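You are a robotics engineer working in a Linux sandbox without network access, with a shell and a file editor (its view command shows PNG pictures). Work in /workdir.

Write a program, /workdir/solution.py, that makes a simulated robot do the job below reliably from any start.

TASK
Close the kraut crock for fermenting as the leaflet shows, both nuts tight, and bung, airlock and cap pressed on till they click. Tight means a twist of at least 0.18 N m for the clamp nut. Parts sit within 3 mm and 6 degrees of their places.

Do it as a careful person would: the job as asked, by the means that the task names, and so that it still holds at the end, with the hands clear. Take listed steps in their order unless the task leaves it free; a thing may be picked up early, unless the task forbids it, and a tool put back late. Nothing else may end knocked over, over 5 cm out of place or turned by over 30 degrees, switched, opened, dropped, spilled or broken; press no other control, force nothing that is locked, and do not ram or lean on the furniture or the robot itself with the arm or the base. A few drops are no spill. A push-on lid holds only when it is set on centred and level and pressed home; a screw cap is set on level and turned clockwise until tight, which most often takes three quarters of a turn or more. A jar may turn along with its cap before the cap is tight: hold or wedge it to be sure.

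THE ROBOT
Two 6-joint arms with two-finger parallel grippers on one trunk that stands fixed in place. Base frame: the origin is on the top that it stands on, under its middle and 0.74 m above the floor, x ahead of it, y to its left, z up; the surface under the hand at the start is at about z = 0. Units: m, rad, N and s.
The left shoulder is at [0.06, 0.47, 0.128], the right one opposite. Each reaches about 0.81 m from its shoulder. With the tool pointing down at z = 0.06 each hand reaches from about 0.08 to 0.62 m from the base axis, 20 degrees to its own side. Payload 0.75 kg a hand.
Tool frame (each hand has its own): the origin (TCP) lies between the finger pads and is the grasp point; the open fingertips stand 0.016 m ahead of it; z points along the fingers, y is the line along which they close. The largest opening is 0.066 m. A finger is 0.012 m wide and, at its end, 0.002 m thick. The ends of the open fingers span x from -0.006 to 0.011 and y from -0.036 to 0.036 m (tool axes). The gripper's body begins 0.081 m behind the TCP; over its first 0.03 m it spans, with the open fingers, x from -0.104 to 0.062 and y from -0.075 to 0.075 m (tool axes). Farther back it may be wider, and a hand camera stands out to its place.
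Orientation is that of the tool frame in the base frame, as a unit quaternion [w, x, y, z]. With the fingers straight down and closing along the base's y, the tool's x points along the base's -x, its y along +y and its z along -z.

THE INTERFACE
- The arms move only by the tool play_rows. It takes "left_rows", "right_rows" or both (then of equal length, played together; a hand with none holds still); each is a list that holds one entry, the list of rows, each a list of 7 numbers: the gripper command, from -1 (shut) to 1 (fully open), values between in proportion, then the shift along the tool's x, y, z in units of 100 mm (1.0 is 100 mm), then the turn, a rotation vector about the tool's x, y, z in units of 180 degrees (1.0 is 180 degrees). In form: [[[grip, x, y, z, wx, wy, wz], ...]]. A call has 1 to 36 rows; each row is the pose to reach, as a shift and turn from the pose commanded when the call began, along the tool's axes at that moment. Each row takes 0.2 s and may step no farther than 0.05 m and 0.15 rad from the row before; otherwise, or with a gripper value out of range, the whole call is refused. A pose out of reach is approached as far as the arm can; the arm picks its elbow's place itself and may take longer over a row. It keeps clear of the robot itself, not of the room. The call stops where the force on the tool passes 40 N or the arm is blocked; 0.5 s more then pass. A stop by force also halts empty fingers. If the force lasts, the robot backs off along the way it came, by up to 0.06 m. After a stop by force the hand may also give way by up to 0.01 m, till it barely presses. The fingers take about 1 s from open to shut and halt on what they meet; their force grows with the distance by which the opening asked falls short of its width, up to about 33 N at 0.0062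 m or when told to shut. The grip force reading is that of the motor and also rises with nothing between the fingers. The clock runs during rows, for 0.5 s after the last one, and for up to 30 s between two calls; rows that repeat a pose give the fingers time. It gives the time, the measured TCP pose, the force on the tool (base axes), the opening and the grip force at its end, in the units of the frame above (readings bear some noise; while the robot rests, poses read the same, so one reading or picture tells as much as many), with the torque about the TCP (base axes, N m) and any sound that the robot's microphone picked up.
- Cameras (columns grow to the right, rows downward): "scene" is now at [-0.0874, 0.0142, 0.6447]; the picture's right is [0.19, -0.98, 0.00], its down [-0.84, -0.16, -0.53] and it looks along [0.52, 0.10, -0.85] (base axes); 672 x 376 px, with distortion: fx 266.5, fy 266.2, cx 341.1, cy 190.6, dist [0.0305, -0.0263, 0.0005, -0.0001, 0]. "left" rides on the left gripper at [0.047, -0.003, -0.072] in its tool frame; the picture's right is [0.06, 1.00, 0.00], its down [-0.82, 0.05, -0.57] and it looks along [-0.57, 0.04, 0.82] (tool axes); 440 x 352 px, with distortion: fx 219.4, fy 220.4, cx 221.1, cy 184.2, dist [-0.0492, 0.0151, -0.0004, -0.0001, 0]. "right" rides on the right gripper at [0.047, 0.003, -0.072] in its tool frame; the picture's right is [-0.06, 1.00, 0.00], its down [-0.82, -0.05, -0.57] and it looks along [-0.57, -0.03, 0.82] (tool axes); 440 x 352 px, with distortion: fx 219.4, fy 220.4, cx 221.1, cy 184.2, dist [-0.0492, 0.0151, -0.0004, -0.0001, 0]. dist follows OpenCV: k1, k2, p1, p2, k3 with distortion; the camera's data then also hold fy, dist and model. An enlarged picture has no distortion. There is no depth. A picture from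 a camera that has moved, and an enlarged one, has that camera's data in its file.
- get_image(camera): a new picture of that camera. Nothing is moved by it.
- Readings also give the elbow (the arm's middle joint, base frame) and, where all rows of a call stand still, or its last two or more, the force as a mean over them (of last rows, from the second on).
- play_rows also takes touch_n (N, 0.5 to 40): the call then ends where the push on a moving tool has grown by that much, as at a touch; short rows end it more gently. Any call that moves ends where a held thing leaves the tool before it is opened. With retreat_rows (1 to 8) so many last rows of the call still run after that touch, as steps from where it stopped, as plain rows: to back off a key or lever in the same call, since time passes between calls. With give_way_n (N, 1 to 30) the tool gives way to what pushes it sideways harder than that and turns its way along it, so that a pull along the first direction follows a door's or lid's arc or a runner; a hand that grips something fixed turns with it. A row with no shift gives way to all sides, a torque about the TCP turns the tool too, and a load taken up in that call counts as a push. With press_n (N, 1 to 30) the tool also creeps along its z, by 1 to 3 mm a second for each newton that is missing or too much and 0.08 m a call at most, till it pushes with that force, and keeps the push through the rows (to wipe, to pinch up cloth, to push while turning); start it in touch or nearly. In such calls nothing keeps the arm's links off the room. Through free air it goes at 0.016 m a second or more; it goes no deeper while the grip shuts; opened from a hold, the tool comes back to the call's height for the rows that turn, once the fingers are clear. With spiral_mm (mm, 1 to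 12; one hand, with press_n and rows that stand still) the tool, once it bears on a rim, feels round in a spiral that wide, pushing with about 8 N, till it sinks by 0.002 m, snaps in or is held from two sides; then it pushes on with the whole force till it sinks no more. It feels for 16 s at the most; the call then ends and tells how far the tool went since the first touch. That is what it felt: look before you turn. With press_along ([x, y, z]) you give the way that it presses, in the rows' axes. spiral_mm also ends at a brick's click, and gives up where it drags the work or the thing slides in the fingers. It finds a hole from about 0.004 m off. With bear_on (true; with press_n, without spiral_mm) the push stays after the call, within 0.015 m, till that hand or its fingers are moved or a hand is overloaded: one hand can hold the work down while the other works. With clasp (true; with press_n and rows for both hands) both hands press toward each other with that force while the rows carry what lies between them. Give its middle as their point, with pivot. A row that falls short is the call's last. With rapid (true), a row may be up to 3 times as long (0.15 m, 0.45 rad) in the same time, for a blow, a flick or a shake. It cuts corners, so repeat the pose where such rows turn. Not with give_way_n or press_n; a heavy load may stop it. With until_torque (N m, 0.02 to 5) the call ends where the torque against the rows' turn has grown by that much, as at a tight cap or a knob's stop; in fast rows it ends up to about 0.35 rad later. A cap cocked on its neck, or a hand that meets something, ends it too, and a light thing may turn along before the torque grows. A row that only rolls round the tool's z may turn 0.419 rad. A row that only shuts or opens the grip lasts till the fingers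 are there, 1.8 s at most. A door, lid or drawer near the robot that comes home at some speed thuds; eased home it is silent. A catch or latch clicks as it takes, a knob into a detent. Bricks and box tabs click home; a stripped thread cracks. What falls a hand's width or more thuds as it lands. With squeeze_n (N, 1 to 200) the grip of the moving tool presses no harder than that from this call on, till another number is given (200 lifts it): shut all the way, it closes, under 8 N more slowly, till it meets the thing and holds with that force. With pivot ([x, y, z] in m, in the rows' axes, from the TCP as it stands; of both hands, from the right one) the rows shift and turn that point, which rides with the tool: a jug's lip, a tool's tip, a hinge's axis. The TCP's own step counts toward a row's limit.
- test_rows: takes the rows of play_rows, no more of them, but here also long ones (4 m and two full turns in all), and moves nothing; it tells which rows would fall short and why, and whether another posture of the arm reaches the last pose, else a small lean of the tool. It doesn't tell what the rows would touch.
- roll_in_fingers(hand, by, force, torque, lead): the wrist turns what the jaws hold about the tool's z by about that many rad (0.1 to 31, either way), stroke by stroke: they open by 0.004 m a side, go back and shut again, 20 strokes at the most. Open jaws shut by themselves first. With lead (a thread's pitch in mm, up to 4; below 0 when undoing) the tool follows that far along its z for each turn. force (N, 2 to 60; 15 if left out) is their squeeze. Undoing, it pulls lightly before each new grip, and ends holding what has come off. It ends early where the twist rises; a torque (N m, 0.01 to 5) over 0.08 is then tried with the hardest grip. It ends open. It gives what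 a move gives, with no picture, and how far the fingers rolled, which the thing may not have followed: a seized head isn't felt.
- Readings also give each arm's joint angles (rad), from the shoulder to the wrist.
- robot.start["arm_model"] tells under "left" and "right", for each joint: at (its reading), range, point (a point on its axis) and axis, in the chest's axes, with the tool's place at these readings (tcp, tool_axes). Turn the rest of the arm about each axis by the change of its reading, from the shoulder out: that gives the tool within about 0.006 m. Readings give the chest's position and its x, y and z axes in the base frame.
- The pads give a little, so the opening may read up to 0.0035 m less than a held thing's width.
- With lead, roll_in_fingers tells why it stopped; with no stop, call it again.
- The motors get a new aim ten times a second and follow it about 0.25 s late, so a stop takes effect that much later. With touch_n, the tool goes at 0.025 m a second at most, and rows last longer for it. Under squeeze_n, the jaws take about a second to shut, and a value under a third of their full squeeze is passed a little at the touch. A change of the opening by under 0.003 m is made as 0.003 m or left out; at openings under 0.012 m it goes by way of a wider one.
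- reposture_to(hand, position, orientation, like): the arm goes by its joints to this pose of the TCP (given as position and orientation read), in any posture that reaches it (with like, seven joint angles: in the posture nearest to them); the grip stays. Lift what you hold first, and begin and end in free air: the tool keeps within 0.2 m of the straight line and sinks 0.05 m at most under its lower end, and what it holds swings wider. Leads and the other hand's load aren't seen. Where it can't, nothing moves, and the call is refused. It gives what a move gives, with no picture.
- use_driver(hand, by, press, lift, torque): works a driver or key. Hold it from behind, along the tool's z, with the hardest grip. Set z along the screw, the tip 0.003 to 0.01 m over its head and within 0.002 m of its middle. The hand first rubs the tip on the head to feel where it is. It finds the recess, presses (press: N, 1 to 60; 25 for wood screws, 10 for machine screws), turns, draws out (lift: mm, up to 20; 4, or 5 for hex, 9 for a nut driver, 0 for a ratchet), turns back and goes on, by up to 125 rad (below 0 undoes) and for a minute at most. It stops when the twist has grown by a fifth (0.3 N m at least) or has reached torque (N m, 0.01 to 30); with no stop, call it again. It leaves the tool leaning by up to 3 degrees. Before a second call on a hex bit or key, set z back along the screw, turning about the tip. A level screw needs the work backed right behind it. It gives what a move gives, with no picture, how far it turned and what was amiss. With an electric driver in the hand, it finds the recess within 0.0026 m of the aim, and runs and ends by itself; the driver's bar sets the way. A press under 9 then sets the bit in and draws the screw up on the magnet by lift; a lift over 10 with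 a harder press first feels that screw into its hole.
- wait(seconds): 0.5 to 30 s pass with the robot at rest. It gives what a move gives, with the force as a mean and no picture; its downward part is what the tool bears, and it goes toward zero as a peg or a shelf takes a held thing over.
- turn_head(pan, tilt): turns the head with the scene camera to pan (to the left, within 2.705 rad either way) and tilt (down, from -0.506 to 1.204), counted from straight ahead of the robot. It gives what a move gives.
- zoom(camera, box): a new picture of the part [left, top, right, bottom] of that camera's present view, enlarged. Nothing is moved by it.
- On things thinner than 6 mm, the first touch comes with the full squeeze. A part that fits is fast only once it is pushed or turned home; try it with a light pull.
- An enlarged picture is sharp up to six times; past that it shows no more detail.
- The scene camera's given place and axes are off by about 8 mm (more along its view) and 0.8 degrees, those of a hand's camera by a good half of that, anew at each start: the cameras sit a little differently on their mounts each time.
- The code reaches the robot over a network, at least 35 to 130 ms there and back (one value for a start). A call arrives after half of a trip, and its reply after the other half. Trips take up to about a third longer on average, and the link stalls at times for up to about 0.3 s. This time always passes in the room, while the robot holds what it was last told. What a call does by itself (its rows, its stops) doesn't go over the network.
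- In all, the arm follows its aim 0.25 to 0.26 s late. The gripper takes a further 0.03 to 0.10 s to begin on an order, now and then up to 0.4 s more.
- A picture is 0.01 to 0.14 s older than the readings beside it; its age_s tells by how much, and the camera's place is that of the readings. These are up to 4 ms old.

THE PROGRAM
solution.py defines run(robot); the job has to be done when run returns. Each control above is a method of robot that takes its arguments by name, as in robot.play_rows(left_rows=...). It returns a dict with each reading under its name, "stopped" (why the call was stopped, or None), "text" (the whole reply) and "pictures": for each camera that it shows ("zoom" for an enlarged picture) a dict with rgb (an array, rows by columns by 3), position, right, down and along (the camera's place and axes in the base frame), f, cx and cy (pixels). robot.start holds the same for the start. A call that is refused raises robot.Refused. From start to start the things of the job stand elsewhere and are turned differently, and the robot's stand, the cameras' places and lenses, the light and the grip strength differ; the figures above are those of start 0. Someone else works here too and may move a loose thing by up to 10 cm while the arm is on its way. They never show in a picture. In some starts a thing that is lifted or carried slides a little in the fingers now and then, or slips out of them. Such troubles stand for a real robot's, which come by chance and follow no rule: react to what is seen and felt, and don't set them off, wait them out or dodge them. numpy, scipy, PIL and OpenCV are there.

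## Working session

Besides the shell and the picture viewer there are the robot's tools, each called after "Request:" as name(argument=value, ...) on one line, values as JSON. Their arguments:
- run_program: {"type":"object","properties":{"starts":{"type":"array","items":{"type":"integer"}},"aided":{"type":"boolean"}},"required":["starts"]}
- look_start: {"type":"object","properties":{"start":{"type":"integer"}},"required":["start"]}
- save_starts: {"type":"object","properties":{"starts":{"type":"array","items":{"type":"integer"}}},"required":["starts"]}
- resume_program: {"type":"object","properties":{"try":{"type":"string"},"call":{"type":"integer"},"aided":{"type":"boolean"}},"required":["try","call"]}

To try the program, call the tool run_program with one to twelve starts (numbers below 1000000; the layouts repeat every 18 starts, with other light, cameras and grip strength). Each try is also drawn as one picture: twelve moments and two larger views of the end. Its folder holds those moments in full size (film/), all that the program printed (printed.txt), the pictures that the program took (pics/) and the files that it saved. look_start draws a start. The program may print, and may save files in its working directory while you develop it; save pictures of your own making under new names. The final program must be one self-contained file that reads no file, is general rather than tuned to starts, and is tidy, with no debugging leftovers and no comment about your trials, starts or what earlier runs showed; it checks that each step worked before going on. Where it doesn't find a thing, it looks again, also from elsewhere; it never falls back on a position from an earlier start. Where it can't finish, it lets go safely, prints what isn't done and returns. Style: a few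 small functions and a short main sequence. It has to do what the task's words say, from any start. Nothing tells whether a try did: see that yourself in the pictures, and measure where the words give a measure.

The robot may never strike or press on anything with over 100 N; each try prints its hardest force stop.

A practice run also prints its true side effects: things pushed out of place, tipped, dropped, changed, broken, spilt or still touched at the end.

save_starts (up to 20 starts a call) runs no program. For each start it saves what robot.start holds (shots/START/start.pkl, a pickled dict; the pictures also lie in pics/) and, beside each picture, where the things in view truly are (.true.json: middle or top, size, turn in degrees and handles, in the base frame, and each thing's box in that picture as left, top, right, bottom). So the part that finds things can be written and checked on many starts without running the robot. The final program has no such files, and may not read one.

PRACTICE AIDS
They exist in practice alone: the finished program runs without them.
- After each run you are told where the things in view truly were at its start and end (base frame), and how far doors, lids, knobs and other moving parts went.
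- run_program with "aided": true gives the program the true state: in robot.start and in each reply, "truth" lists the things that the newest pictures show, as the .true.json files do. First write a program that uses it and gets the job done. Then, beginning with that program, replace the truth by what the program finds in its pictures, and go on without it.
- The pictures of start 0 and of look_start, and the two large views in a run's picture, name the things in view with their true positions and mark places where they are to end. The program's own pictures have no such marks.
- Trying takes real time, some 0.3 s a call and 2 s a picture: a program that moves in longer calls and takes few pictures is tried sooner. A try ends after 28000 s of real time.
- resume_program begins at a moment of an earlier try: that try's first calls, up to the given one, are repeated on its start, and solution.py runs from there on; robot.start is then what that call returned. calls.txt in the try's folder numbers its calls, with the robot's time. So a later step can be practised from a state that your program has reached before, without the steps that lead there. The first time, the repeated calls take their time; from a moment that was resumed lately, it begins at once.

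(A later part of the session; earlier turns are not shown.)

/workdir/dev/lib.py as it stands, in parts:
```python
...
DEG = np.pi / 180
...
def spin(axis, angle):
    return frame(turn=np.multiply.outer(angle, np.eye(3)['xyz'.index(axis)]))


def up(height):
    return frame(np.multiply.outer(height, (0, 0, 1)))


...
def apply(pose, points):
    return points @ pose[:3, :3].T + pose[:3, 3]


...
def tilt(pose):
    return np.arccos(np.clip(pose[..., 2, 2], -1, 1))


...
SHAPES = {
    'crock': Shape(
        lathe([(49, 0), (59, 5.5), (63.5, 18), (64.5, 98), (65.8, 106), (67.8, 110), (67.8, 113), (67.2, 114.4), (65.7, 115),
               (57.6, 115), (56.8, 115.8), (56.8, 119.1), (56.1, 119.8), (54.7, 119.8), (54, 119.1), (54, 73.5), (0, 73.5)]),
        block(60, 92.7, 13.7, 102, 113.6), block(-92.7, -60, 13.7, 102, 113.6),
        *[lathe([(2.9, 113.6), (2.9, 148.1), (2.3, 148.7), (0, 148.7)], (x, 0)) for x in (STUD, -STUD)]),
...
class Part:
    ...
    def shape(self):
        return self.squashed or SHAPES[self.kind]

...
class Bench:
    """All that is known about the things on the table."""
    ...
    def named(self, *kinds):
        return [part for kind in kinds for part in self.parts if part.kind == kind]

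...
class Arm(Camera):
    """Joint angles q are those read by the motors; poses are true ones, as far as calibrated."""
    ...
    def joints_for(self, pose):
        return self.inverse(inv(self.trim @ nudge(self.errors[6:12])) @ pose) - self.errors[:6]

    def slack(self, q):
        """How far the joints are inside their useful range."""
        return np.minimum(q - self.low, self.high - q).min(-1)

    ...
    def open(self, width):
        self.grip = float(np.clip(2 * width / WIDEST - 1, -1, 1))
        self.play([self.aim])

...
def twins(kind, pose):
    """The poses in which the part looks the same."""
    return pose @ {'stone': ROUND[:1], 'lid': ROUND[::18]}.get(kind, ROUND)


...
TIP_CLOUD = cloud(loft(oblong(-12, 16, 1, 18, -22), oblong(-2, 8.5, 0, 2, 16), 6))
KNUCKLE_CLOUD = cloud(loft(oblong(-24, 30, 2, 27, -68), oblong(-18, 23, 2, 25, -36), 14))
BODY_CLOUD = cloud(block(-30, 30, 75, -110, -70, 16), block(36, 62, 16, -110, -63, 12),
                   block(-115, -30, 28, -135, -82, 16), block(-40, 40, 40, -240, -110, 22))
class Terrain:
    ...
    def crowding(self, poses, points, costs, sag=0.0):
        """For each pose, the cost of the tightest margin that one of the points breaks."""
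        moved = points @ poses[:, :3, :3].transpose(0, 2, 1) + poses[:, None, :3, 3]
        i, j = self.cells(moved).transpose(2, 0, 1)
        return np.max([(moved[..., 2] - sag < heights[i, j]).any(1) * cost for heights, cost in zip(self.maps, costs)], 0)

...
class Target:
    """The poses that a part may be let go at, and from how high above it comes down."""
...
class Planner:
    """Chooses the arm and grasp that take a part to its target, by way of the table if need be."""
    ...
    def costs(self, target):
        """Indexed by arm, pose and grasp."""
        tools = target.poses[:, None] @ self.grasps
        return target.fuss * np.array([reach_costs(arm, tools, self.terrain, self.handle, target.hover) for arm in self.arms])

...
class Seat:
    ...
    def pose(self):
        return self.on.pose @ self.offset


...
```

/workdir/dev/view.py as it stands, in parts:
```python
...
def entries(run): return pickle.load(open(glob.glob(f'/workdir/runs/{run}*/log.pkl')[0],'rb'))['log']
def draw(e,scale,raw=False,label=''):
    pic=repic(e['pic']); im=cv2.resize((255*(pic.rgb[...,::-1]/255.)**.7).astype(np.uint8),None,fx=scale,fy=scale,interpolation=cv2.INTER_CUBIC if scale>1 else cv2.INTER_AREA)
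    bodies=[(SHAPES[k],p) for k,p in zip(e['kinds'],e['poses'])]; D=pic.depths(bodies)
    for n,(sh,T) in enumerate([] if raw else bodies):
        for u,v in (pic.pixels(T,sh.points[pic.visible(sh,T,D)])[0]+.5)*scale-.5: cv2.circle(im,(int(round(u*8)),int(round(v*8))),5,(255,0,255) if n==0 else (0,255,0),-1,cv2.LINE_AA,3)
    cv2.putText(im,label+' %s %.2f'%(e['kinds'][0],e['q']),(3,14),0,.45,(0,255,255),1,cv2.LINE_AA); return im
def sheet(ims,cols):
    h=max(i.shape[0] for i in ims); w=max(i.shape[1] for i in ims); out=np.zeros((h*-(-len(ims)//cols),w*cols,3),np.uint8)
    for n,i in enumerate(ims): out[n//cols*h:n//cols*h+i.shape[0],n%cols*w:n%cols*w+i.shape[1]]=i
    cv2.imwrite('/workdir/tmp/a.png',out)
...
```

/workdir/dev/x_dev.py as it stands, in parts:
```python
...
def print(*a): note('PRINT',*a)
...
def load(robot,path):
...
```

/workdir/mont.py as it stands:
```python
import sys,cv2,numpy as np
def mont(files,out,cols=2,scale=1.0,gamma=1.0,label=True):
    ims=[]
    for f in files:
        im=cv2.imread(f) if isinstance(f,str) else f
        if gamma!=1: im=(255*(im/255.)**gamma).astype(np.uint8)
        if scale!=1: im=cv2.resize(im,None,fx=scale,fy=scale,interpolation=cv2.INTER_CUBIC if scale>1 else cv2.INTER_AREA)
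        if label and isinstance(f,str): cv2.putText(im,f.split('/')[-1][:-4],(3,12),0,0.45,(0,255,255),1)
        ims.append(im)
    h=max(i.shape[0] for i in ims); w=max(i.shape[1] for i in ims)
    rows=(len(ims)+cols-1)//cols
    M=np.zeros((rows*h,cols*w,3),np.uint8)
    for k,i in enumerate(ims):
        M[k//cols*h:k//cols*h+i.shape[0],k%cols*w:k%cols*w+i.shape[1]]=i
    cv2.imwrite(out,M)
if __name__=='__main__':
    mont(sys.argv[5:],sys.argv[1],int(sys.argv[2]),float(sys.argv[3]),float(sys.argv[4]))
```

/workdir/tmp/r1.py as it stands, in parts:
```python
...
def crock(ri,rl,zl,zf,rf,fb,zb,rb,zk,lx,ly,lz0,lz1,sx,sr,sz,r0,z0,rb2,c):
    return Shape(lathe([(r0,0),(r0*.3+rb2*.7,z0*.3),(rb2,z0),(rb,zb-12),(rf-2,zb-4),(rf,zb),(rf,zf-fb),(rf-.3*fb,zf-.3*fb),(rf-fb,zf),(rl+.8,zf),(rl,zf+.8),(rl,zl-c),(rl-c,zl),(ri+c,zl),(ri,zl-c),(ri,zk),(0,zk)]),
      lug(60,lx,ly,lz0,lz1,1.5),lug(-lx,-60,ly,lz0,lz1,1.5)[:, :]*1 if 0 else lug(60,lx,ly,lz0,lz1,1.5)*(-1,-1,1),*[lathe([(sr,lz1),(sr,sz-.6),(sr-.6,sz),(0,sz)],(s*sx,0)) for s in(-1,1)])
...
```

```bash
cd /workdir; for s in 5 7 14; do echo "--- $s"; grep -E "PRINT|EXC|saved|SOUND|STOP|TEST|stroke" runs/029_start$s/notes.txt | cut -c1-150 | head -40; done
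```

```text
--- 5
[62] == saved ready
[133] == saved grid
[209] PRINT stone: the stone is not seen in the fingers
[289] == saved stone1
[298] PRINT stone: no way to grip the stone where it is or where it goes
[303] PRINT stone: no way to grip the stone where it is or where it goes
[308] PRINT stone: no way to grip the stone where it is or where it goes
[313] PRINT stone: no way to grip the stone where it is or where it goes
[318] PRINT stone: no way to grip the stone where it is or where it goes
[323] PRINT stone: no way to grip the stone where it is or where it goes
[323] EXC (Trouble('gave up on the stone'), ['attempt'])
[323] == saved exc
--- 7
[62] == saved ready
[104] == saved grid
[155] == saved stone1
[204] == saved stone2
[243] == saved seal
[315] == saved lid
[361] == saved nut1
[369] stroke left 32 0.0
[452] == saved run1
[495] == saved nut2
[503] stroke left 32 0.0
[612] STOP stopped in row 16 (left hand): the torque grew by the amount asked
[623] STOP stopped in row 4 (left hand): the torque grew by the amount asked
[627] == saved tight2
[636] stroke left 32 0.0
[677] STOP stopped in row 3 (left hand): the torque grew by the amount asked
[689] STOP stopped in row 7 (left hand): the torque grew by the amount asked
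[693] == saved tight1
[702] stroke left 32 0.0
[711] STOP stopped in row 3 (left hand): the torque grew by the amount asked
[723] STOP stopped in row 5 (left hand): the torque grew by the amount asked
[727] == saved again2
[740] PRINT bung: the bung is not where it was
[824] SOUND heard: snap
[828] == saved bung
[841] PRINT cup: the cup is not where it was
[858] PRINT cup: the cup is not where it was
[927] STOP stopped in row 3 (left hand): the force on the tool passed its limit at 40 N (the readings are from after the 
[932] PRINT cup: the cup does not sit right
[979] PRINT cup: the cup does not sit right
[1025] PRINT cup: the cup did not click
[1069] PRINT cup: the cup did not click
[1069] EXC (Trouble('gave up on the cup'), ['attempt'])
[1069] == saved exc
--- 14
[62] == saved ready
[113] == saved grid
[155] PRINT stone: the stone is not seen in the fingers
[239] PRINT stone: the stone does not sit right
[295] == saved stone1
[347] PRINT stone: the stone does not sit right
[369] STOP stopped in row 5 (right hand): the held thing left the tool
[369] PRINT stone: could not lift the stone
[408] PRINT stone: no way to grip the stone where it is or where it goes
[414] PRINT stone: no way to grip the stone where it is or where it goes
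[420] PRINT stone: no way to grip the stone where it is or where it goes
[426] PRINT stone: no way to grip the stone where it is or where it goes
[426] EXC (Trouble('gave up on the stone'), ['attempt'])
[426] == saved exc
```

```bash
cd /workdir && sed -n '/saved stone2/,/saved bung/p' runs/029_start7/notes.txt | grep -v -E "STOP|saved" | awk '!/sight nut/ || n++<7' | cut -c1-150; sed -n '/saved bung/,$p' runs/029_start7/notes.txt | cut -c1-150 | head -34
```

```text
[222] picked seal left cost 0.6 lean 1 w 7.2 [-2.4 -1.   0.2  0.4  0.2  1.8]
[227]  sight seal l 0.55 0.75 [  0.1  -2.2 129.5] true [  0.  -2. 129.] 1 mis [ 2.2 10.8  1. ] trim [-0.8  0.  -0.5]
[230]  sight seal l 0.6 0.76 [  1.2  -0.3 130.7] true [  2.   0. 131.] 0 mis [ 1.3 12.   0.5] trim [-0.7  0.2 -0.7]
[239]  sight seal l 0.61 0.74 [  0.   -0.6 119.5] true [  0.  -1. 120.] 1 mis [0.6 0.8 0.6] trim [-0.6  0.1 -0.7]
[243]  sight seal l 0.58 0.76 [  0.1  -0.3 118.5] true [  0.  -1. 119.] 0 mis [ 0.3 -0.2  0.3] trim [-0.7 -0.2 -0.5]
[262] picked lid right cost 2.6 lean 0 w 43.2 [-0.  -0.9  0.7  0.1  0.5 -0.2]
[294] picked lid left cost 1.1 lean 19 w 43.0 [ 0.1  0.5 -0.2  0.2  0.3  0.3]
[298]  sight lid l 0.92 0.8 [ -0.5   0.4 177.8] true [ -0.  -0. 178.] 1 mis [ 0.7 42.   1. ] trim [-1.3 -0.1 -0.1]
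[301]  sight lid l 0.91 0.8 [  0.6   0.7 172.7] true [  1.   0. 173.] 0 mis [ 0.9 36.9  0.9] trim [-1.   0.1 -0.2]
[308]  sight lid l 0.92 0.79 [  0.7  -0.6 155.4] true [  0.  -1. 156.] 1 mis [ 0.9 19.6  1.1] trim [-1.3 -0.1 -0.3]
[315]  sight lid l 0.95 0.84 [  1.2  -0.8 135.6] true [  1.  -1. 136.] 0 mis [ 1.4 -0.2  0.5] trim [-0.6  0.  -0.4]
[334] picked nut left cost 0.1 lean 0 w 26.4 [-0.6  0.1 -1.7  1.1 -0.3 -0.1]
[339]  sight nut l 0.84 0.86 [ 81.1  -0.5 163.7] true [ 80.   -0.6 164. ] 1 mis [ 1.2 15.9  1.8] trim [-0.5 -0.4  0.1]
[343]  sight nut l 0.89 0.85 [ 81.7  -0.  161.9] true [ 80.    1.4 164. ] 3 mis [ 1.7 14.1  2.2] trim [-0.7 -0.3  0.3]
[347]  sight nut l 0.9 0.85 [ 80.3  -0.1 158.4] true [ 79.    0.4 160. ] 1 mis [ 0.3 10.6  0.8] trim [-0.7 -0.2  0.4]
[357]  sight nut l 0.81 0.85 [ 81.9  -1.1 146.2] true [ 80.    0.4 148. ] 0 mis [ 2.2 -1.6  0.3] trim [-0.6 -0.3  0.5]
[361]  sight nut l 0.83 0.86 [ 80.4  -0.3 148.7] true [ 80.    0.4 148. ] 0 mis [0.5 0.9 0.4] trim [-0.7 -0.4  0.5]
[369] stroke left 32 0.0
[375]  sight nut l 0.82 0.86 [ 80.4   0.6 148.4] true [ 80.    0.4 148. ] 0 mis [0.7 0.6 1.9] trim [-0.7 -0.5 -0.2]
[385] h 141.2 turn 310 dev [ 0.6 -0.  -0.9] M [0.05, -0.22, 0.04] w 0.03 lag6 6 [([452, 151, 148], 15, 0)]
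[392]  sight nut l 0.79 0.85 [ 80.5   0.4 147.6] true [ 80.    0.4 148. ] 0 mis [ 0.6 -0.2  1.8] trim [-0.7 -0.5 -0.6]
[402] h 140.4 turn 310 dev [ 0.6  1.1 -0.6] M [0.43, 0.25, 0.04] w 0.03 lag6 9 [([452, 152, 147], 65, 0)]
[417] h 139.2 turn 310 dev [ 0.1  1.3 -0.8] M [-0.53, -0.36, 0.11] w 0.03 lag6 7 [([452, 153, 146], 117, 0)]
[431] h 138.5 turn 310 dev [ 0.8  1.1 -0.7] M [-0.35, -0.53, 0.07] w 0.03 lag6 5 [([452, 154, 145], 167, 0)]
[446] h 137.5 turn 310 dev [ 0.5  0.6 -0.9] M [0.63, 0.26, 0.03] w 0.03 lag6 5 [([452, 154, 144], -143, 0)]
[473] picked nut left cost 0.7 lean 10 w 26.9 [ 0.6 -0.2 -0.7  0.6 -0.6 -0.1]
[503] stroke left 32 0.0
[518] h 139.9 turn 310 dev [ 0.7  0.4 -0.9] M [-0.29, -0.26, 0.05] w 0.03 lag6 8 [([292, 152, 148], -27, 0)]
[533] h 139.7 turn 310 dev [ 0.3  0.1 -0.7] M [-0.13, 0.11, 0.09] w 0.03 lag6 11 [([292, 152, 147], 24, 0)]
[547] h 139.5 turn 310 dev [ 0.5 -0.1 -0.7] M [-0.41, -0.16, 0.09] w 0.03 lag6 9 [([292, 151, 146], 74, 0)]
[560] h 139.2 turn 310 dev [-0.  -0.9 -0.8] M [-0.38, -0.09, 0.11] w 0.03 lag6 12 [([292, 151, 145], 125, 0)]
[574] h 138.0 turn 310 dev [ 0.  -0.3 -0.8] M [-0.2, -0.04, 0.09] w 0.03 lag6 7 [([292, 150, 144], 175, 0)]
[588] h 137.3 turn 310 dev [ 0.4 -0.2 -0.8] M [-0.01, 0.17, 0.09] w 0.03 lag6 11 [([291, 150, 143], -135, 0)]
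[602] h 136.6 turn 310 dev [ 0.4 -0.3 -0.8] M [-0.3, 0.01, 0.11] w 0.03 lag6 9 [([291, 149, 142], -83, 0)]
[613] h 135.6 turn 72 dev [-0.7  0.5 -0.3] M [-0.1, -0.15, -0.34] w 0.03 lag6 0 [([291, 149, 142], -152, 0)]
[624] h 135.5 turn 1 dev [ 0.  -0.  -0.1] M [-0.05, 0.01, -0.26] w 0.03 lag6 0 [([291, 149, 142], -154, 0)]
[636] stroke left 32 0.0
[653] h 136.6 turn 310 dev [ 1.  -0.2 -0.6] M [-0.46, -0.35, 0.07] w 0.03 lag6 10 [([451, 155, 143], -91, 0)]
[667] h 135.8 turn 308 dev [ 2.1 -0.7 -0.4] M [0.23, 0.34, 0.48] w 0.03 lag6 36 [([451, 155, 143], -32, 0)]
[678] h 135.1 turn 7 dev [ 0.1 -0.4 -0.1] M [0.16, 0.24, -0.21] w 0.03 lag6 0 [([451, 155, 142], -30, 0)]
[690] h 134.9 turn 10 dev [ 0.3 -0.9  0.1] M [-0.1, -0.24, -0.11] w 0.03 lag6 0 [([451, 155, 142], -32, 0)]
[702] stroke left 32 0.0
[712] h 136.2 turn 3 dev [ 0.1  0.1 -0. ] M [0.07, 0.0, -0.34] w 0.03 lag6 0 [([291, 150, 142], -154, 0)]
[724] h 135.8 turn 4 dev [ 0.2 -0.7  0.3] M [0.1, -0.01, -0.13] w 0.03 lag6 0 [([291, 150, 142], -154, 0)]
[740] PRINT bung: the bung is not where it was
[763] picked bung right cost 1.8 lean 9 w 26.6 [ 1.2  0.8  0.2  0.3 -2.3 40. ]
[787] picked bung left cost 0.1 lean 1 w 26.4 [ -0.6  -0.3  -1.9  -0.9  -0.1 -99.6]
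[791]  sight bung l 0.82 0.81 [  2.3  -2.1 177.2] true [  1.9  -2.1 178. ] 1 mis [ 2.  28.   1.7] trim [-0.5  0.2 -0.1]
[794]  sight bung l 0.73 0.79 [  1.6  -1.9 168.3] true [  0.9  -2.  168. ] 0 mis [ 1.4 19.1  4.9] trim [-0.6 -0.1  0.2]
[802]  sight bung l 0.71 0.79 [  1.3  -0.8 165.3] true [  2.   -1.1 164. ] 4 mis [ 0.4 16.   0.4] trim [-0.7 -0.1  0. ]
[810]  sight bung l 0.74 0.78 [  1.6  -0.9 151.8] true [  1.  -1. 151.] 6 mis [0.6 2.6 1.4] trim [-0.8 -0.3  0.1]
[814]  sight bung l 0.79 0.81 [  1.2  -1.  149.5] true [  1.  -1. 150.] 0 mis [0.2 0.3 0.2] trim [-0.4  0.   0.1]
[821]   press 0 [ 0.3 -1.   4.5] Fz 5.9
[822]   press 6 [ 0.  -0.4  1.3] Fz 19.6
[823]   press 10 [ 0.2 -0.5  1. ] Fz 24.1
[824] SOUND heard: snap
[824]   press 14 [ 0.  -0.3  0.1] Fz 21.7
[828]  sight bung l 0.82 0.8 [  1.1  -1.  148.5] true [  1.  -1. 149.] 0 mis [ 0.2 -0.8  0.3] trim [-0.5 -0.1  0. ]
[828] == saved bung
[841] PRINT cup: the cup is not where it was
[858] PRINT cup: the cup is not where it was
[881] picked cup right cost 8.4 lean 19 w 31.7 [-3.6 -1.1  0.  -1.5  4.5 -0.2]
[905] picked cup left cost 5.8 lean 49 w 31.7 [ 0.1  0.  -2.3 -0.6 -0.   0.6]
[911]  sight cup l 0.7 0.76 [  2.5  -0.5 201.2] true [  2.   -0.1 220. ] 179 mis [ 1.8 28.8  0.9] trim [-1.  -0.7 -0.1]
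[914]  sight cup l 0.73 0.78 [  0.6  -0.2 197.4] true [  1.  -0. 216.] 180 mis [ 0.5 25.   0.3] trim [-1.1 -0.5 -0.1]
[921]  sight cup l 0.74 0.79 [  1.5  -1.8 181.7] true [  1.9  -2.1 200. ] 179 mis [1.2 9.3 1.2] trim [-1.1 -0.5 -0.1]
[922]   press 0 [ 0.4 -1.3 -0.7] Fz 7.8
[923]   press 6 [ 0.2 -1.7 -0.8] Fz 19.7
[924]   press 10 [ 0.2 -1.8 -0.9] Fz 21.7
[925]   press 14 [ 0.1 -1.9 -1. ] Fz 23.2
[926]   press 18 [-0.1 -1.9 -1.1] Fz 29.9
[927] STOP stopped in row 3 (left hand): the force on the tool passed its limit at 40 N (the readings are from after the 
[927]   press 22 [-0.6 -2.4 -1. ] Fz 3.1
[932]  sight cup l 0.8 0.77 [  1.7  -3.4 171.2] true [  1.9  -3.1 190. ] 180 mis [ 2.7 -1.3  0.3] trim [-0.9 -0.4 -0.3]
[932] PRINT cup: the cup does not sit right
[952] picked cup left cost 0.0 lean 0 w 31.7 [-2.   1.7 -0.1  1.3  1.1 -0. ]
[956]  sight cup l 0.77 0.79 [  0.1  -1.6 205.5] true [ -0.  -1. 224.] 178 mis [ 1.1 33.   0.5] trim [-0.7 -0.1 -0.1]
[959]  sight cup l 0.76 0.77 [  1.7   0.  199.7] true [  2.   -0.1 218. ] 178 mis [ 1.3 27.3  0.5] trim [-0.4  0.   0. ]
[967]  sight cup l 0.75 0.79 [  2.3  -1.6 182.1] true [  2.9  -2.1 201. ] 180 mis [1.7 9.6 0.9] trim [-0.4  0.   0. ]
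[968]   press 0 [ 1.7 -1.6 -1. ] Fz 8.9
[969]   press 6 [ 1.6 -1.4 -1.1] Fz 10.7
[970]   press 10 [ 1.8 -1.5 -1.4] Fz 19.1
[971]   press 14 [ 1.9 -1.8 -1.9] Fz 32.8
[972]   press 18 [ 1.8 -1.7 -2. ] Fz 25.5
[973]   press 22 [ 1.6 -1.7 -2.3] Fz 35.1
[974]   press 25 [ -0.    0.2 -15.6] Fz 26.8
[979]  sight cup l 0.79 0.78 [  1.5  -3.6 171.4] true [  1.9  -4.1 190. ] 180 mis [ 2.8 -1.1  0.6] trim [-0.7  0.1 -0.1]
[979] PRINT cup: the cup does not sit right
[1000] picked cup left cost 0.0 lean 0 w 31.7 [-1.2  0.6  0.5  1.2  1.1 -0.1]
[1004]  sight cup l 0.75 0.78 [  1.4  -2.7 205.1] true [  0.9  -3.  224. ] 178 mis [ 2.3 32.7  0.6] trim [-0.6 -0.   0.1]
[1007]  sight cup l 0.75 0.79 [  1.1  -0.8 198.6] true [  1.  -1. 217.] 178 mis [ 0.5 26.2  0.3] trim [-0.7 -0.1  0.1]
[1013]  sight cup l 0.76 0.8 [  2.1  -1.6 182. ] true [  2.9  -2.1 200. ] 180 mis [1.5 9.5 1. ] trim [-0.7 -0.3 -0. ]
```

```bash
cd /workdir && python3 - <<'E'
import sys; sys.path.insert(0,'dev')
from view import *
ims=[]
for e in entries('029_start7'):
    if 735<e['call']<900 and e['kinds'][0]=='cup' or e['call']==740:
        print(e['call'],e['kinds'][0],round(e['q'],2),apply(e['poses'][0],SHAPES[e['kinds'][0]].middle).round(3),e['poses'][0][:3,2].round(2),[(t['centre'],t['yaw']) for t in e['truth'] if t['name'].endswith(e['kinds'][0])])
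        if e['q']>.3 or e['pic']['rgb'].shape[1]==440: 
            im=draw(e,1,False,str(e['call'])); ims.append(im[:352,:440] if im.shape[1]==440 else im[12:364,116:556])
sheet(ims[:9],3)
E
grep -E "stone" runs/029_start14/notes.txt | cut -c1-150 | head -32
```

```text
740 bung 0.0 [ 0.495 -0.123  0.012] [ 0. -0.  1.] [([0.472, -0.054, 0.012], -25.0)]
841 cup 0.4 [0.409 0.018 0.016] [ 0.99  0.16 -0.  ] [([0.415, 0.023, 0.017], -171.0)]
853 cup 0.31 [0.384 0.017 0.029] [-0. -0.  1.] [([0.415, 0.023, 0.017], -171.0)]
853 cup 0.42 [0.409 0.018 0.016] [ 0.99  0.16 -0.  ] [([0.415, 0.023, 0.017], -171.0)]
858 cup 0.38 [0.409 0.018 0.016] [ 0.99  0.16 -0.  ] [([0.415, 0.023, 0.017], -171.0)]
870 cup 0.29 [0.384 0.017 0.029] [-0. -0.  1.] [([0.415, 0.023, 0.017], -171.0)]
870 cup 0.4 [0.409 0.018 0.016] [ 0.99  0.16 -0.  ] [([0.415, 0.023, 0.017], -171.0)]
871 cup 0.28 [0.384 0.017 0.029] [ 0. -0.  1.] [([0.415, 0.023, 0.017], -171.0)]
871 cup 0.43 [0.409 0.018 0.016] [ 0.99  0.16 -0.  ] [([0.415, 0.023, 0.017], -171.0)]
876 cup 0.42 [0.409 0.018 0.016] [ 0.99  0.16 -0.  ] [([0.415, 0.023, 0.017], -171.0)]
881 cup 0.48 [0.408 0.014 0.054] [ 0.98  0.17 -0.1 ] [([0.415, 0.019, 0.051], 82.0)]
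[134] picked stone left cost 1.0 lean 11 w 14.9 [-0.4  0.6 -1.4  1.2 -0.6  0. ]
[139]  sight stone l 0.83 0.8 [  0.   30.4 145.4] true [  0.5  30.7 145. ] 1 mis [ 0.7 51.7  2.3] trim [-2.6  1.7 -0.4]
[144]  sight stone l 0.85 0.81 [ -0.1  31.1 139.3] true [ -0.4  31.  139. ] 2 mis [ 1.4 45.6  0.4] trim [-2.3  1.8 -0.3]
[152]  sight stone l 0.85 0.82 [  0.2  28.6 124.9] true [ -0.2  28.8 125. ] 3 mis [ 1.1 31.2  1.6] trim [-2.7  1.7 -0.5]
[155] PRINT stone: the stone is not seen in the fingers
[194] picked stone right cost 1.4 lean 10 w 14.6 [ 0.4 -1.   0.8  1.5 -0.8 -0.3]
[200]  sight stone r 0.73 0.78 [  1.2  28.7 148.5] true [  0.8  28.4 149. ] 2 mis [ 1.5 54.8  2.7] trim [-0.1  0.7  0.1]
[204]  sight stone r 0.72 0.76 [ -0.3  28.  142.2] true [ -0.5  27.9 143. ] 1 mis [ 1.7 48.5  0.9] trim [-0.2  0.4  0.2]
[212]  sight stone r 0.73 0.77 [  0.2  29.4 140.7] true [ -0.2  28.8 141. ] 2 mis [ 0.4 47.   1. ] trim [ 0.   0.5 -0.1]
[222]  sight stone r 0.63 0.8 [ -0.4  27.7 122. ] true [ -0.5  27.9 122. ] 2 mis [ 2.  28.3  3.6] trim [-0.1  0.7  0.1]
[225]  sight stone r 0.61 0.75 [ 1.4 28.5 97.9] true [ 1.7 28.1 98. ] 2 mis [1.8 4.2 0.2] trim [-0.4  0.8  0.1]
[239]  sight stone r 0.78 0.79 [-2.7 30.2 93.5] true [-3.3 28.9 94. ] 0 mis [ 2.8 -0.2  1.6] trim [-0.1  0.4  0.1]
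[239] PRINT stone: the stone does not sit right
[264] picked stone right cost 1.2 lean 8 w 14.6 [ 1.7  1.6 -1.1 -0.4 -0.   0.2]
[268]  sight stone r 0.73 0.76 [  2.   29.7 152.2] true [  1.7  28.1 153. ] 2 mis [ 2.  58.5  0.5] trim [-0.2  0.4  0.1]
[271]  sight stone r 0.75 0.75 [ -0.4  29.1 144.5] true [ -0.5  27.9 145. ] 2 mis [ 0.7 50.8  0.6] trim [-0.3  0.4  0.2]
[281]  sight stone r 0.73 0.79 [ -1.1  27.6 129.6] true [ -0.8  26.9 129. ] 1 mis [ 2.4 35.9  0.3] trim [-0.3  0.5  0.1]
[284]  sight stone r 0.65 0.75 [  0.3  29.  100.6] true [  0.4  27.5 101. ] 2 mis [0.8 6.9 0.5] trim [-0.7  0.7 -0. ]
[295]  sight stone r 0.75 0.8 [-0.  28.2 94.1] true [ 0.4 27.5 94. ] 0 mis [1.5 0.4 1.3] trim [-0.3  0.6 -0.2]
[295] == saved stone1
[314] picked stone right cost 2.8 lean 19 w 14.6 [ 0.   1.9 -1.1  2.2  0.4  0.6]
[319]  sight stone r 0.79 0.81 [  3.1 -27.6 155.9] true [  3.7 -27.9 155. ] 3 mis [ 3.7 62.2  1.3] trim [-0.1  0.3  0.5]
[322]  sight stone r 0.81 0.78 [  0.7 -30.1 142.6] true [  0.8 -30.1 142. ] 3 mis [ 0.9 48.9  0.6] trim [-0.5  0.2  0.4]
[331]  sight stone r 0.73 0.79 [  0.7 -29.6 125.7] true [  0.8 -30.1 125. ] 2 mis [ 0.7 32.   0.9] trim [-0.6  0.3  0.4]
[334]  sight stone r 0.82 0.73 [  0.7 -28.8  95.7] true [  1.1 -29.1  95. ] 3 mis [1.1 2.  1.1] trim [-0.5  0.1  0.4]
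[347]  sight stone r 0.75 0.82 [ -2.2 -31.7  93.8] true [ -1.8 -31.3  94. ] 0 mis [3.  0.1 0.9] trim [-0.5  0.1  0.4]
[347] PRINT stone: the stone does not sit right
[369] PRINT stone: could not lift the stone
[408] PRINT stone: no way to grip the stone where it is or where it goes
[414] PRINT stone: no way to grip the stone where it is or where it goes
[420] PRINT stone: no way to grip the stone where it is or where it goes
[426] PRINT stone: no way to grip the stone where it is or where it goes
```

View /workdir/tmp/a.png

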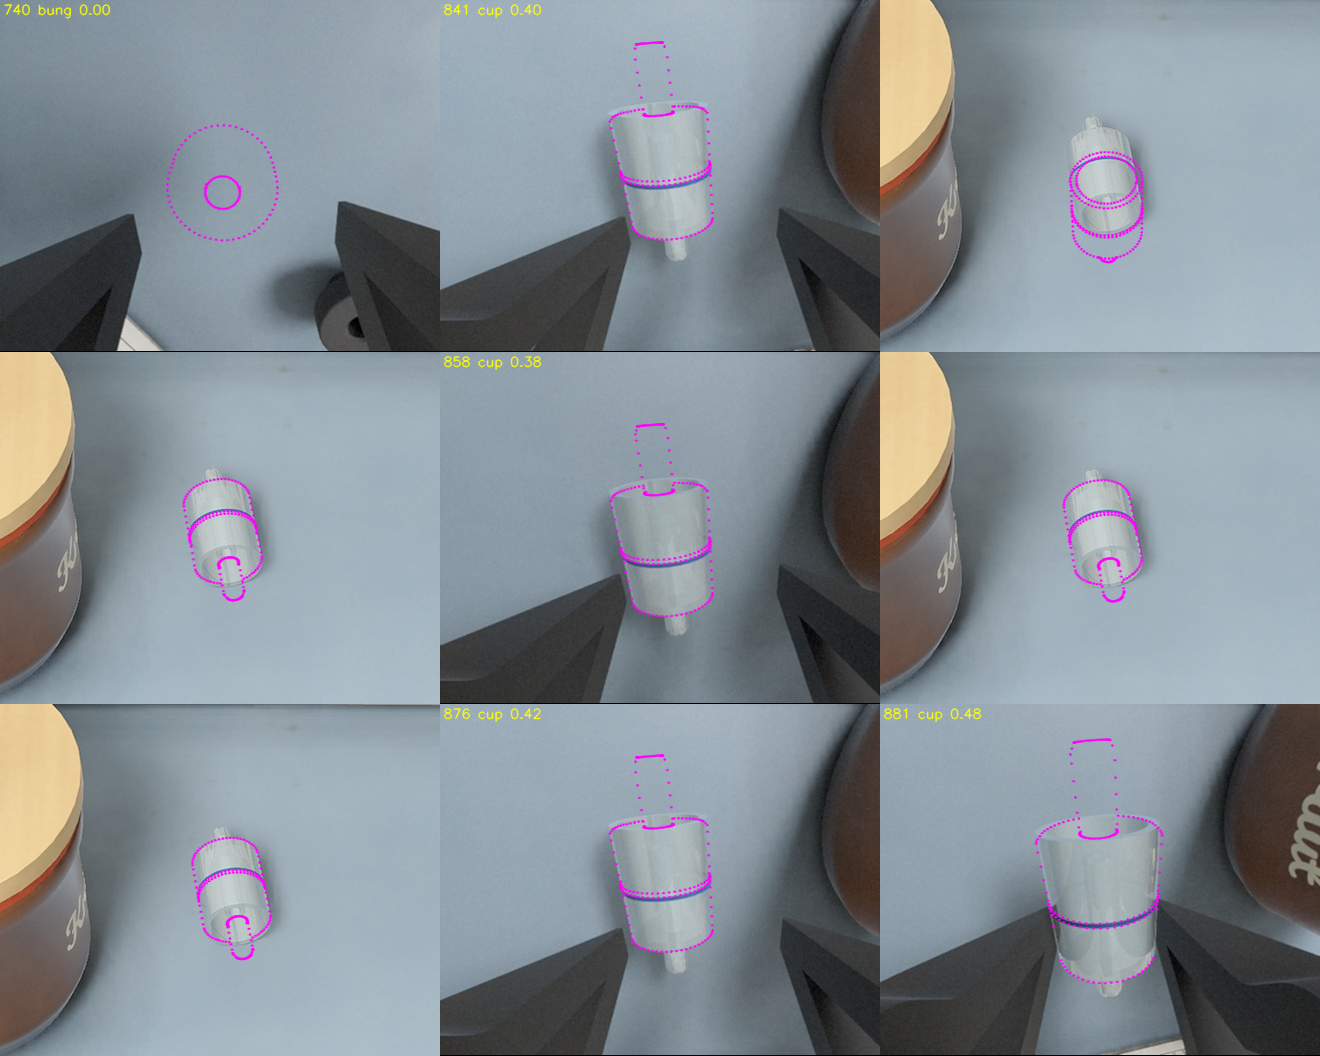

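```bash
cd /workdir && cat >> dev/util.py <<'E'
def load_state(path):
    st=pickle.load(open(path,'rb')) if 0 else __import__('util')._unpickle(path)
    class R: start=st['start']
    arms=[Arm(R,s) for s in('left','right')]; b=Bench(None,arms)
    for p,d in zip(b.parts,st['parts']): p.__dict__.update(d)
    for a,d in zip(arms,st['arms']):
        a.__dict__.update({k:v for k,v in d.items() if k not in('low','high')})
        if a.load is not None: a.load=b.parts[a.load]
    return b
def _unpickle(path):
    import lib
    class U(pickle.Unpickler):
        def find_class(s,m,n): return getattr(lib,n) if hasattr(lib,n) and 'numpy' not in m else super().find_class(m,n)
    return U(open(path,'rb')).load()
E
cat > tmp/s1.py <<'E'
import sys; sys.path.insert(0,'dev')
from view import *
import lib
np.set_printoptions(precision=2)
for run in('029_start5','029_start14'):
    b=load_state(f'runs/{run}/state_exc.pkl'); part=b.named('stone')[1]
    T=b.crock.pose@up(.0784)@spin('z',np.pi); pl=Planner(b,part)
    print(run,part.pose[:3,3],tilt(part.pose),'pick',pl.costs(Target(twins('stone',part.pose))).min((1,2)),'end',pl.costs(Target(T[None],.056)).min((1,2)))
    tools=T@pl.grasps
    for a in b.arms:
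        q=a.joints_for(tools); ok=(a.slack(q)>0)&(a.slack(a.joints_for(up(.056)@tools))>0)&(abs(tools[:,2,1])<.36)
        t=tools[ok]; res=[]
        for name,pts in(('tip',TIP_CLOUD),('kn',KNUCKLE_CLOUD)):
            P=np.vstack([(pts+(0,.013,0))*(1,s,1) for s in(1,-1)]); res.append(pl.terrain.crowding(up(.002)@t,P,(100,5,.4),.008*(name=='kn')))
        res.append(pl.terrain.crowding(up(.002)@t,BODY_CLOUD,(100,5,.4),.008))
        print(a.side,ok.sum(),[(round(180-tilt(x)/DEG),[float(r[i]) for r in res]) for i,x in enumerate(t)][:10])
ims=[draw(e,1,False,str(e['call'])) for run,c in(('029_start14',155),('029_start5',209)) for e in entries(run) if c-1<=e['call']<=c and e['pic']['rgb'].shape[1]==440]
sheet(ims[:6],3)
E
python3 tmp/s1.py; grep -E "stone" runs/029_start5/notes.txt | cut -c1-150 | head -12
```

```text
029_start5 [ 0.25  0.19 -0.  ] 1.4901161193847656e-08 pick [0.   0.93] end [inf inf]
left 37 [(50, [100.0, 100.0, 100.0]), (40, [100.0, 100.0, 100.0]), (50, [100.0, 100.0, 100.0]), (40, [100.0, 5.0, 100.0]), (50, [100.0, 100.0, 100.0]), (40, [5.0, 5.0, 100.0]), (50, [100.0, 100.0, 100.0]), (40, [5.0, 5.0, 100.0]), (50, [5.0, 100.0, 100.0]), (40, [100.0, 5.0, 100.0])]
right 124 [(50, [100.0, 100.0, 100.0]), (40, [100.0, 5.0, 100.0]), (30, [100.0, 5.0, 5.0]), (20, [100.0, 0.4, 0.4]), (10, [100.0, 0.0, 0.0]), (40, [100.0, 100.0, 100.0]), (40, [100.0, 5.0, 5.0]), (30, [100.0, 5.0, 5.0]), (20, [100.0, 0.4, 0.4]), (10, [100.0, 0.0, 0.0])]
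029_start14 [-0.04  0.01 -0.  ] 8.051492598614687e-05 pick [inf inf] end [1.26 0.32]
left 75 [(40, [100.0, 100.0, 100.0]), (50, [100.0, 100.0, 100.0]), (30, [100.0, 5.0, 5.0]), (40, [100.0, 100.0, 100.0]), (50, [100.0, 100.0, 100.0]), (30, [100.0, 5.0, 5.0]), (40, [100.0, 100.0, 100.0]), (50, [100.0, 100.0, 100.0]), (30, [100.0, 5.0, 0.4]), (40, [100.0, 5.0, 100.0])]
right 253 [(50, [100.0, 100.0, 100.0]), (40, [100.0, 5.0, 100.0]), (30, [100.0, 5.0, 5.0]), (20, [100.0, 0.4, 0.4]), (10, [100.0, 0.0, 0.0]), (0, [100.0, 0.0, 0.0]), (10, [100.0, 0.0, 0.4]), (50, [100.0, 100.0, 100.0]), (40, [100.0, 100.0, 100.0]), (30, [100.0, 5.0, 5.0])]
[152] picked stone left cost 4.1 lean 1 w 14.8 [ 0.1 -1.1  0.1 -1.3 -1.4  0.6]
[180] picked stone right cost 2.5 lean 20 w 14.8 [-0.3  0.6 -0.   0.1 -0.1 -0.4]
[184]  sight stone r 0.69 0.75 [  3.2  31.  151.1] true [  2.5  30.4 151. ] 1 mis [ 3.5 57.4  2.3] trim [-0.6 -0.  -0.6]
[188]  sight stone r 0.7 0.75 [ -0.1  28.1 140.7] true [ -0.2  27.3 141. ] 2 mis [ 1.6 47.   0.1] trim [-0.7 -0.4 -0.6]
[199]  sight stone r 0.59 0.77 [  1.1  28.1 122.3] true [  1.1  27.7 122. ] 2 mis [ 1.9 28.6  0.9] trim [-0.5 -0.2 -0.7]
[202]  sight stone r 0.6 0.73 [  2.1  29.8 102.5] true [  1.6  28.6 103. ] 1 mis [2.1 8.8 0.6] trim [-0.5  0.1 -0.9]
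[209] PRINT stone: the stone is not seen in the fingers
[238] picked stone right cost 2.7 lean 20 w 14.8 [ 0.2 -0.8 -1.3 -0.2  0.9  0. ]
[245]  sight stone r 0.77 0.76 [  2.1  33.  150.3] true [  1.7  33.1 149. ] 2 mis [ 3.9 56.6  1. ] trim [-0.3  0.4 -0.5]
[250]  sight stone r 0.67 0.74 [ -0.2  31.4 143.6] true [ -0.6  30.9 143. ] 1 mis [ 1.7 49.9  0.2] trim [ 0.3  0.1 -0.6]
[258]  sight stone r 0.64 0.75 [ -0.6  31.  136.4] true [ -0.6  30.9 136. ] 2 mis [ 1.5 42.7  1.3] trim [ 0.3  0.1 -0.8]
[268]  sight stone r 0.63 0.75 [  0.5  30.1 131.2] true [ -0.2  29.5 131. ] 1 mis [ 0.7 37.5  0.4] trim [-0.1  0.4 -0.9]
```

View /workdir/tmp/a.png

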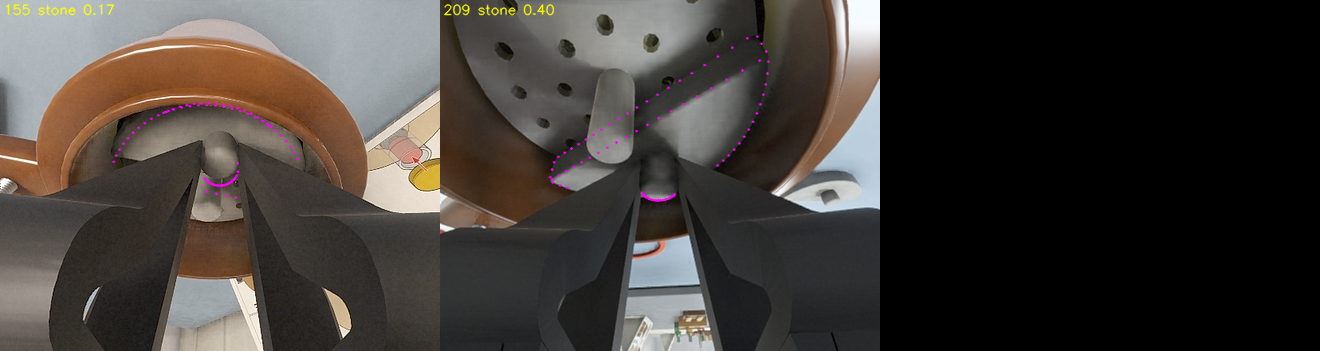

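```bash
cd /workdir && wc -l src/*.py dev/*.py && cat build.py
```

```text
    79 src/a_geometry.py
   116 src/b_shapes.py
   207 src/c_vision.py
   208 src/d_parts.py
   238 src/e_arm.py
   195 src/f_plan.py
   108 src/g_handling.py
   175 src/h_fitting.py
    68 src/i_nuts.py
    71 src/z_main.py
    18 dev/arm0.py
    27 dev/base0.py
    58 dev/geo.py
    22 dev/kin0.py
  1465 dev/lib.py
    38 dev/shapes_p.py
    34 dev/util.py
   101 dev/v0.py
    22 dev/view.py
    25 dev/x_collect.py
    98 dev/x_dev.py
    16 dev/x_find.py
     7 dev/x_job.py
    11 dev/x_t.py
  3407 total
import sys,glob
src=''.join(open(f).read() for f in sorted(glob.glob('/workdir/src/[a-z]_*.py')))
open('/workdir/dev/lib.py','w').write(src)
open('/workdir/solution.py','w').write(src+''.join('\n\n'+open(f).read() for f in sys.argv[1:]))
```

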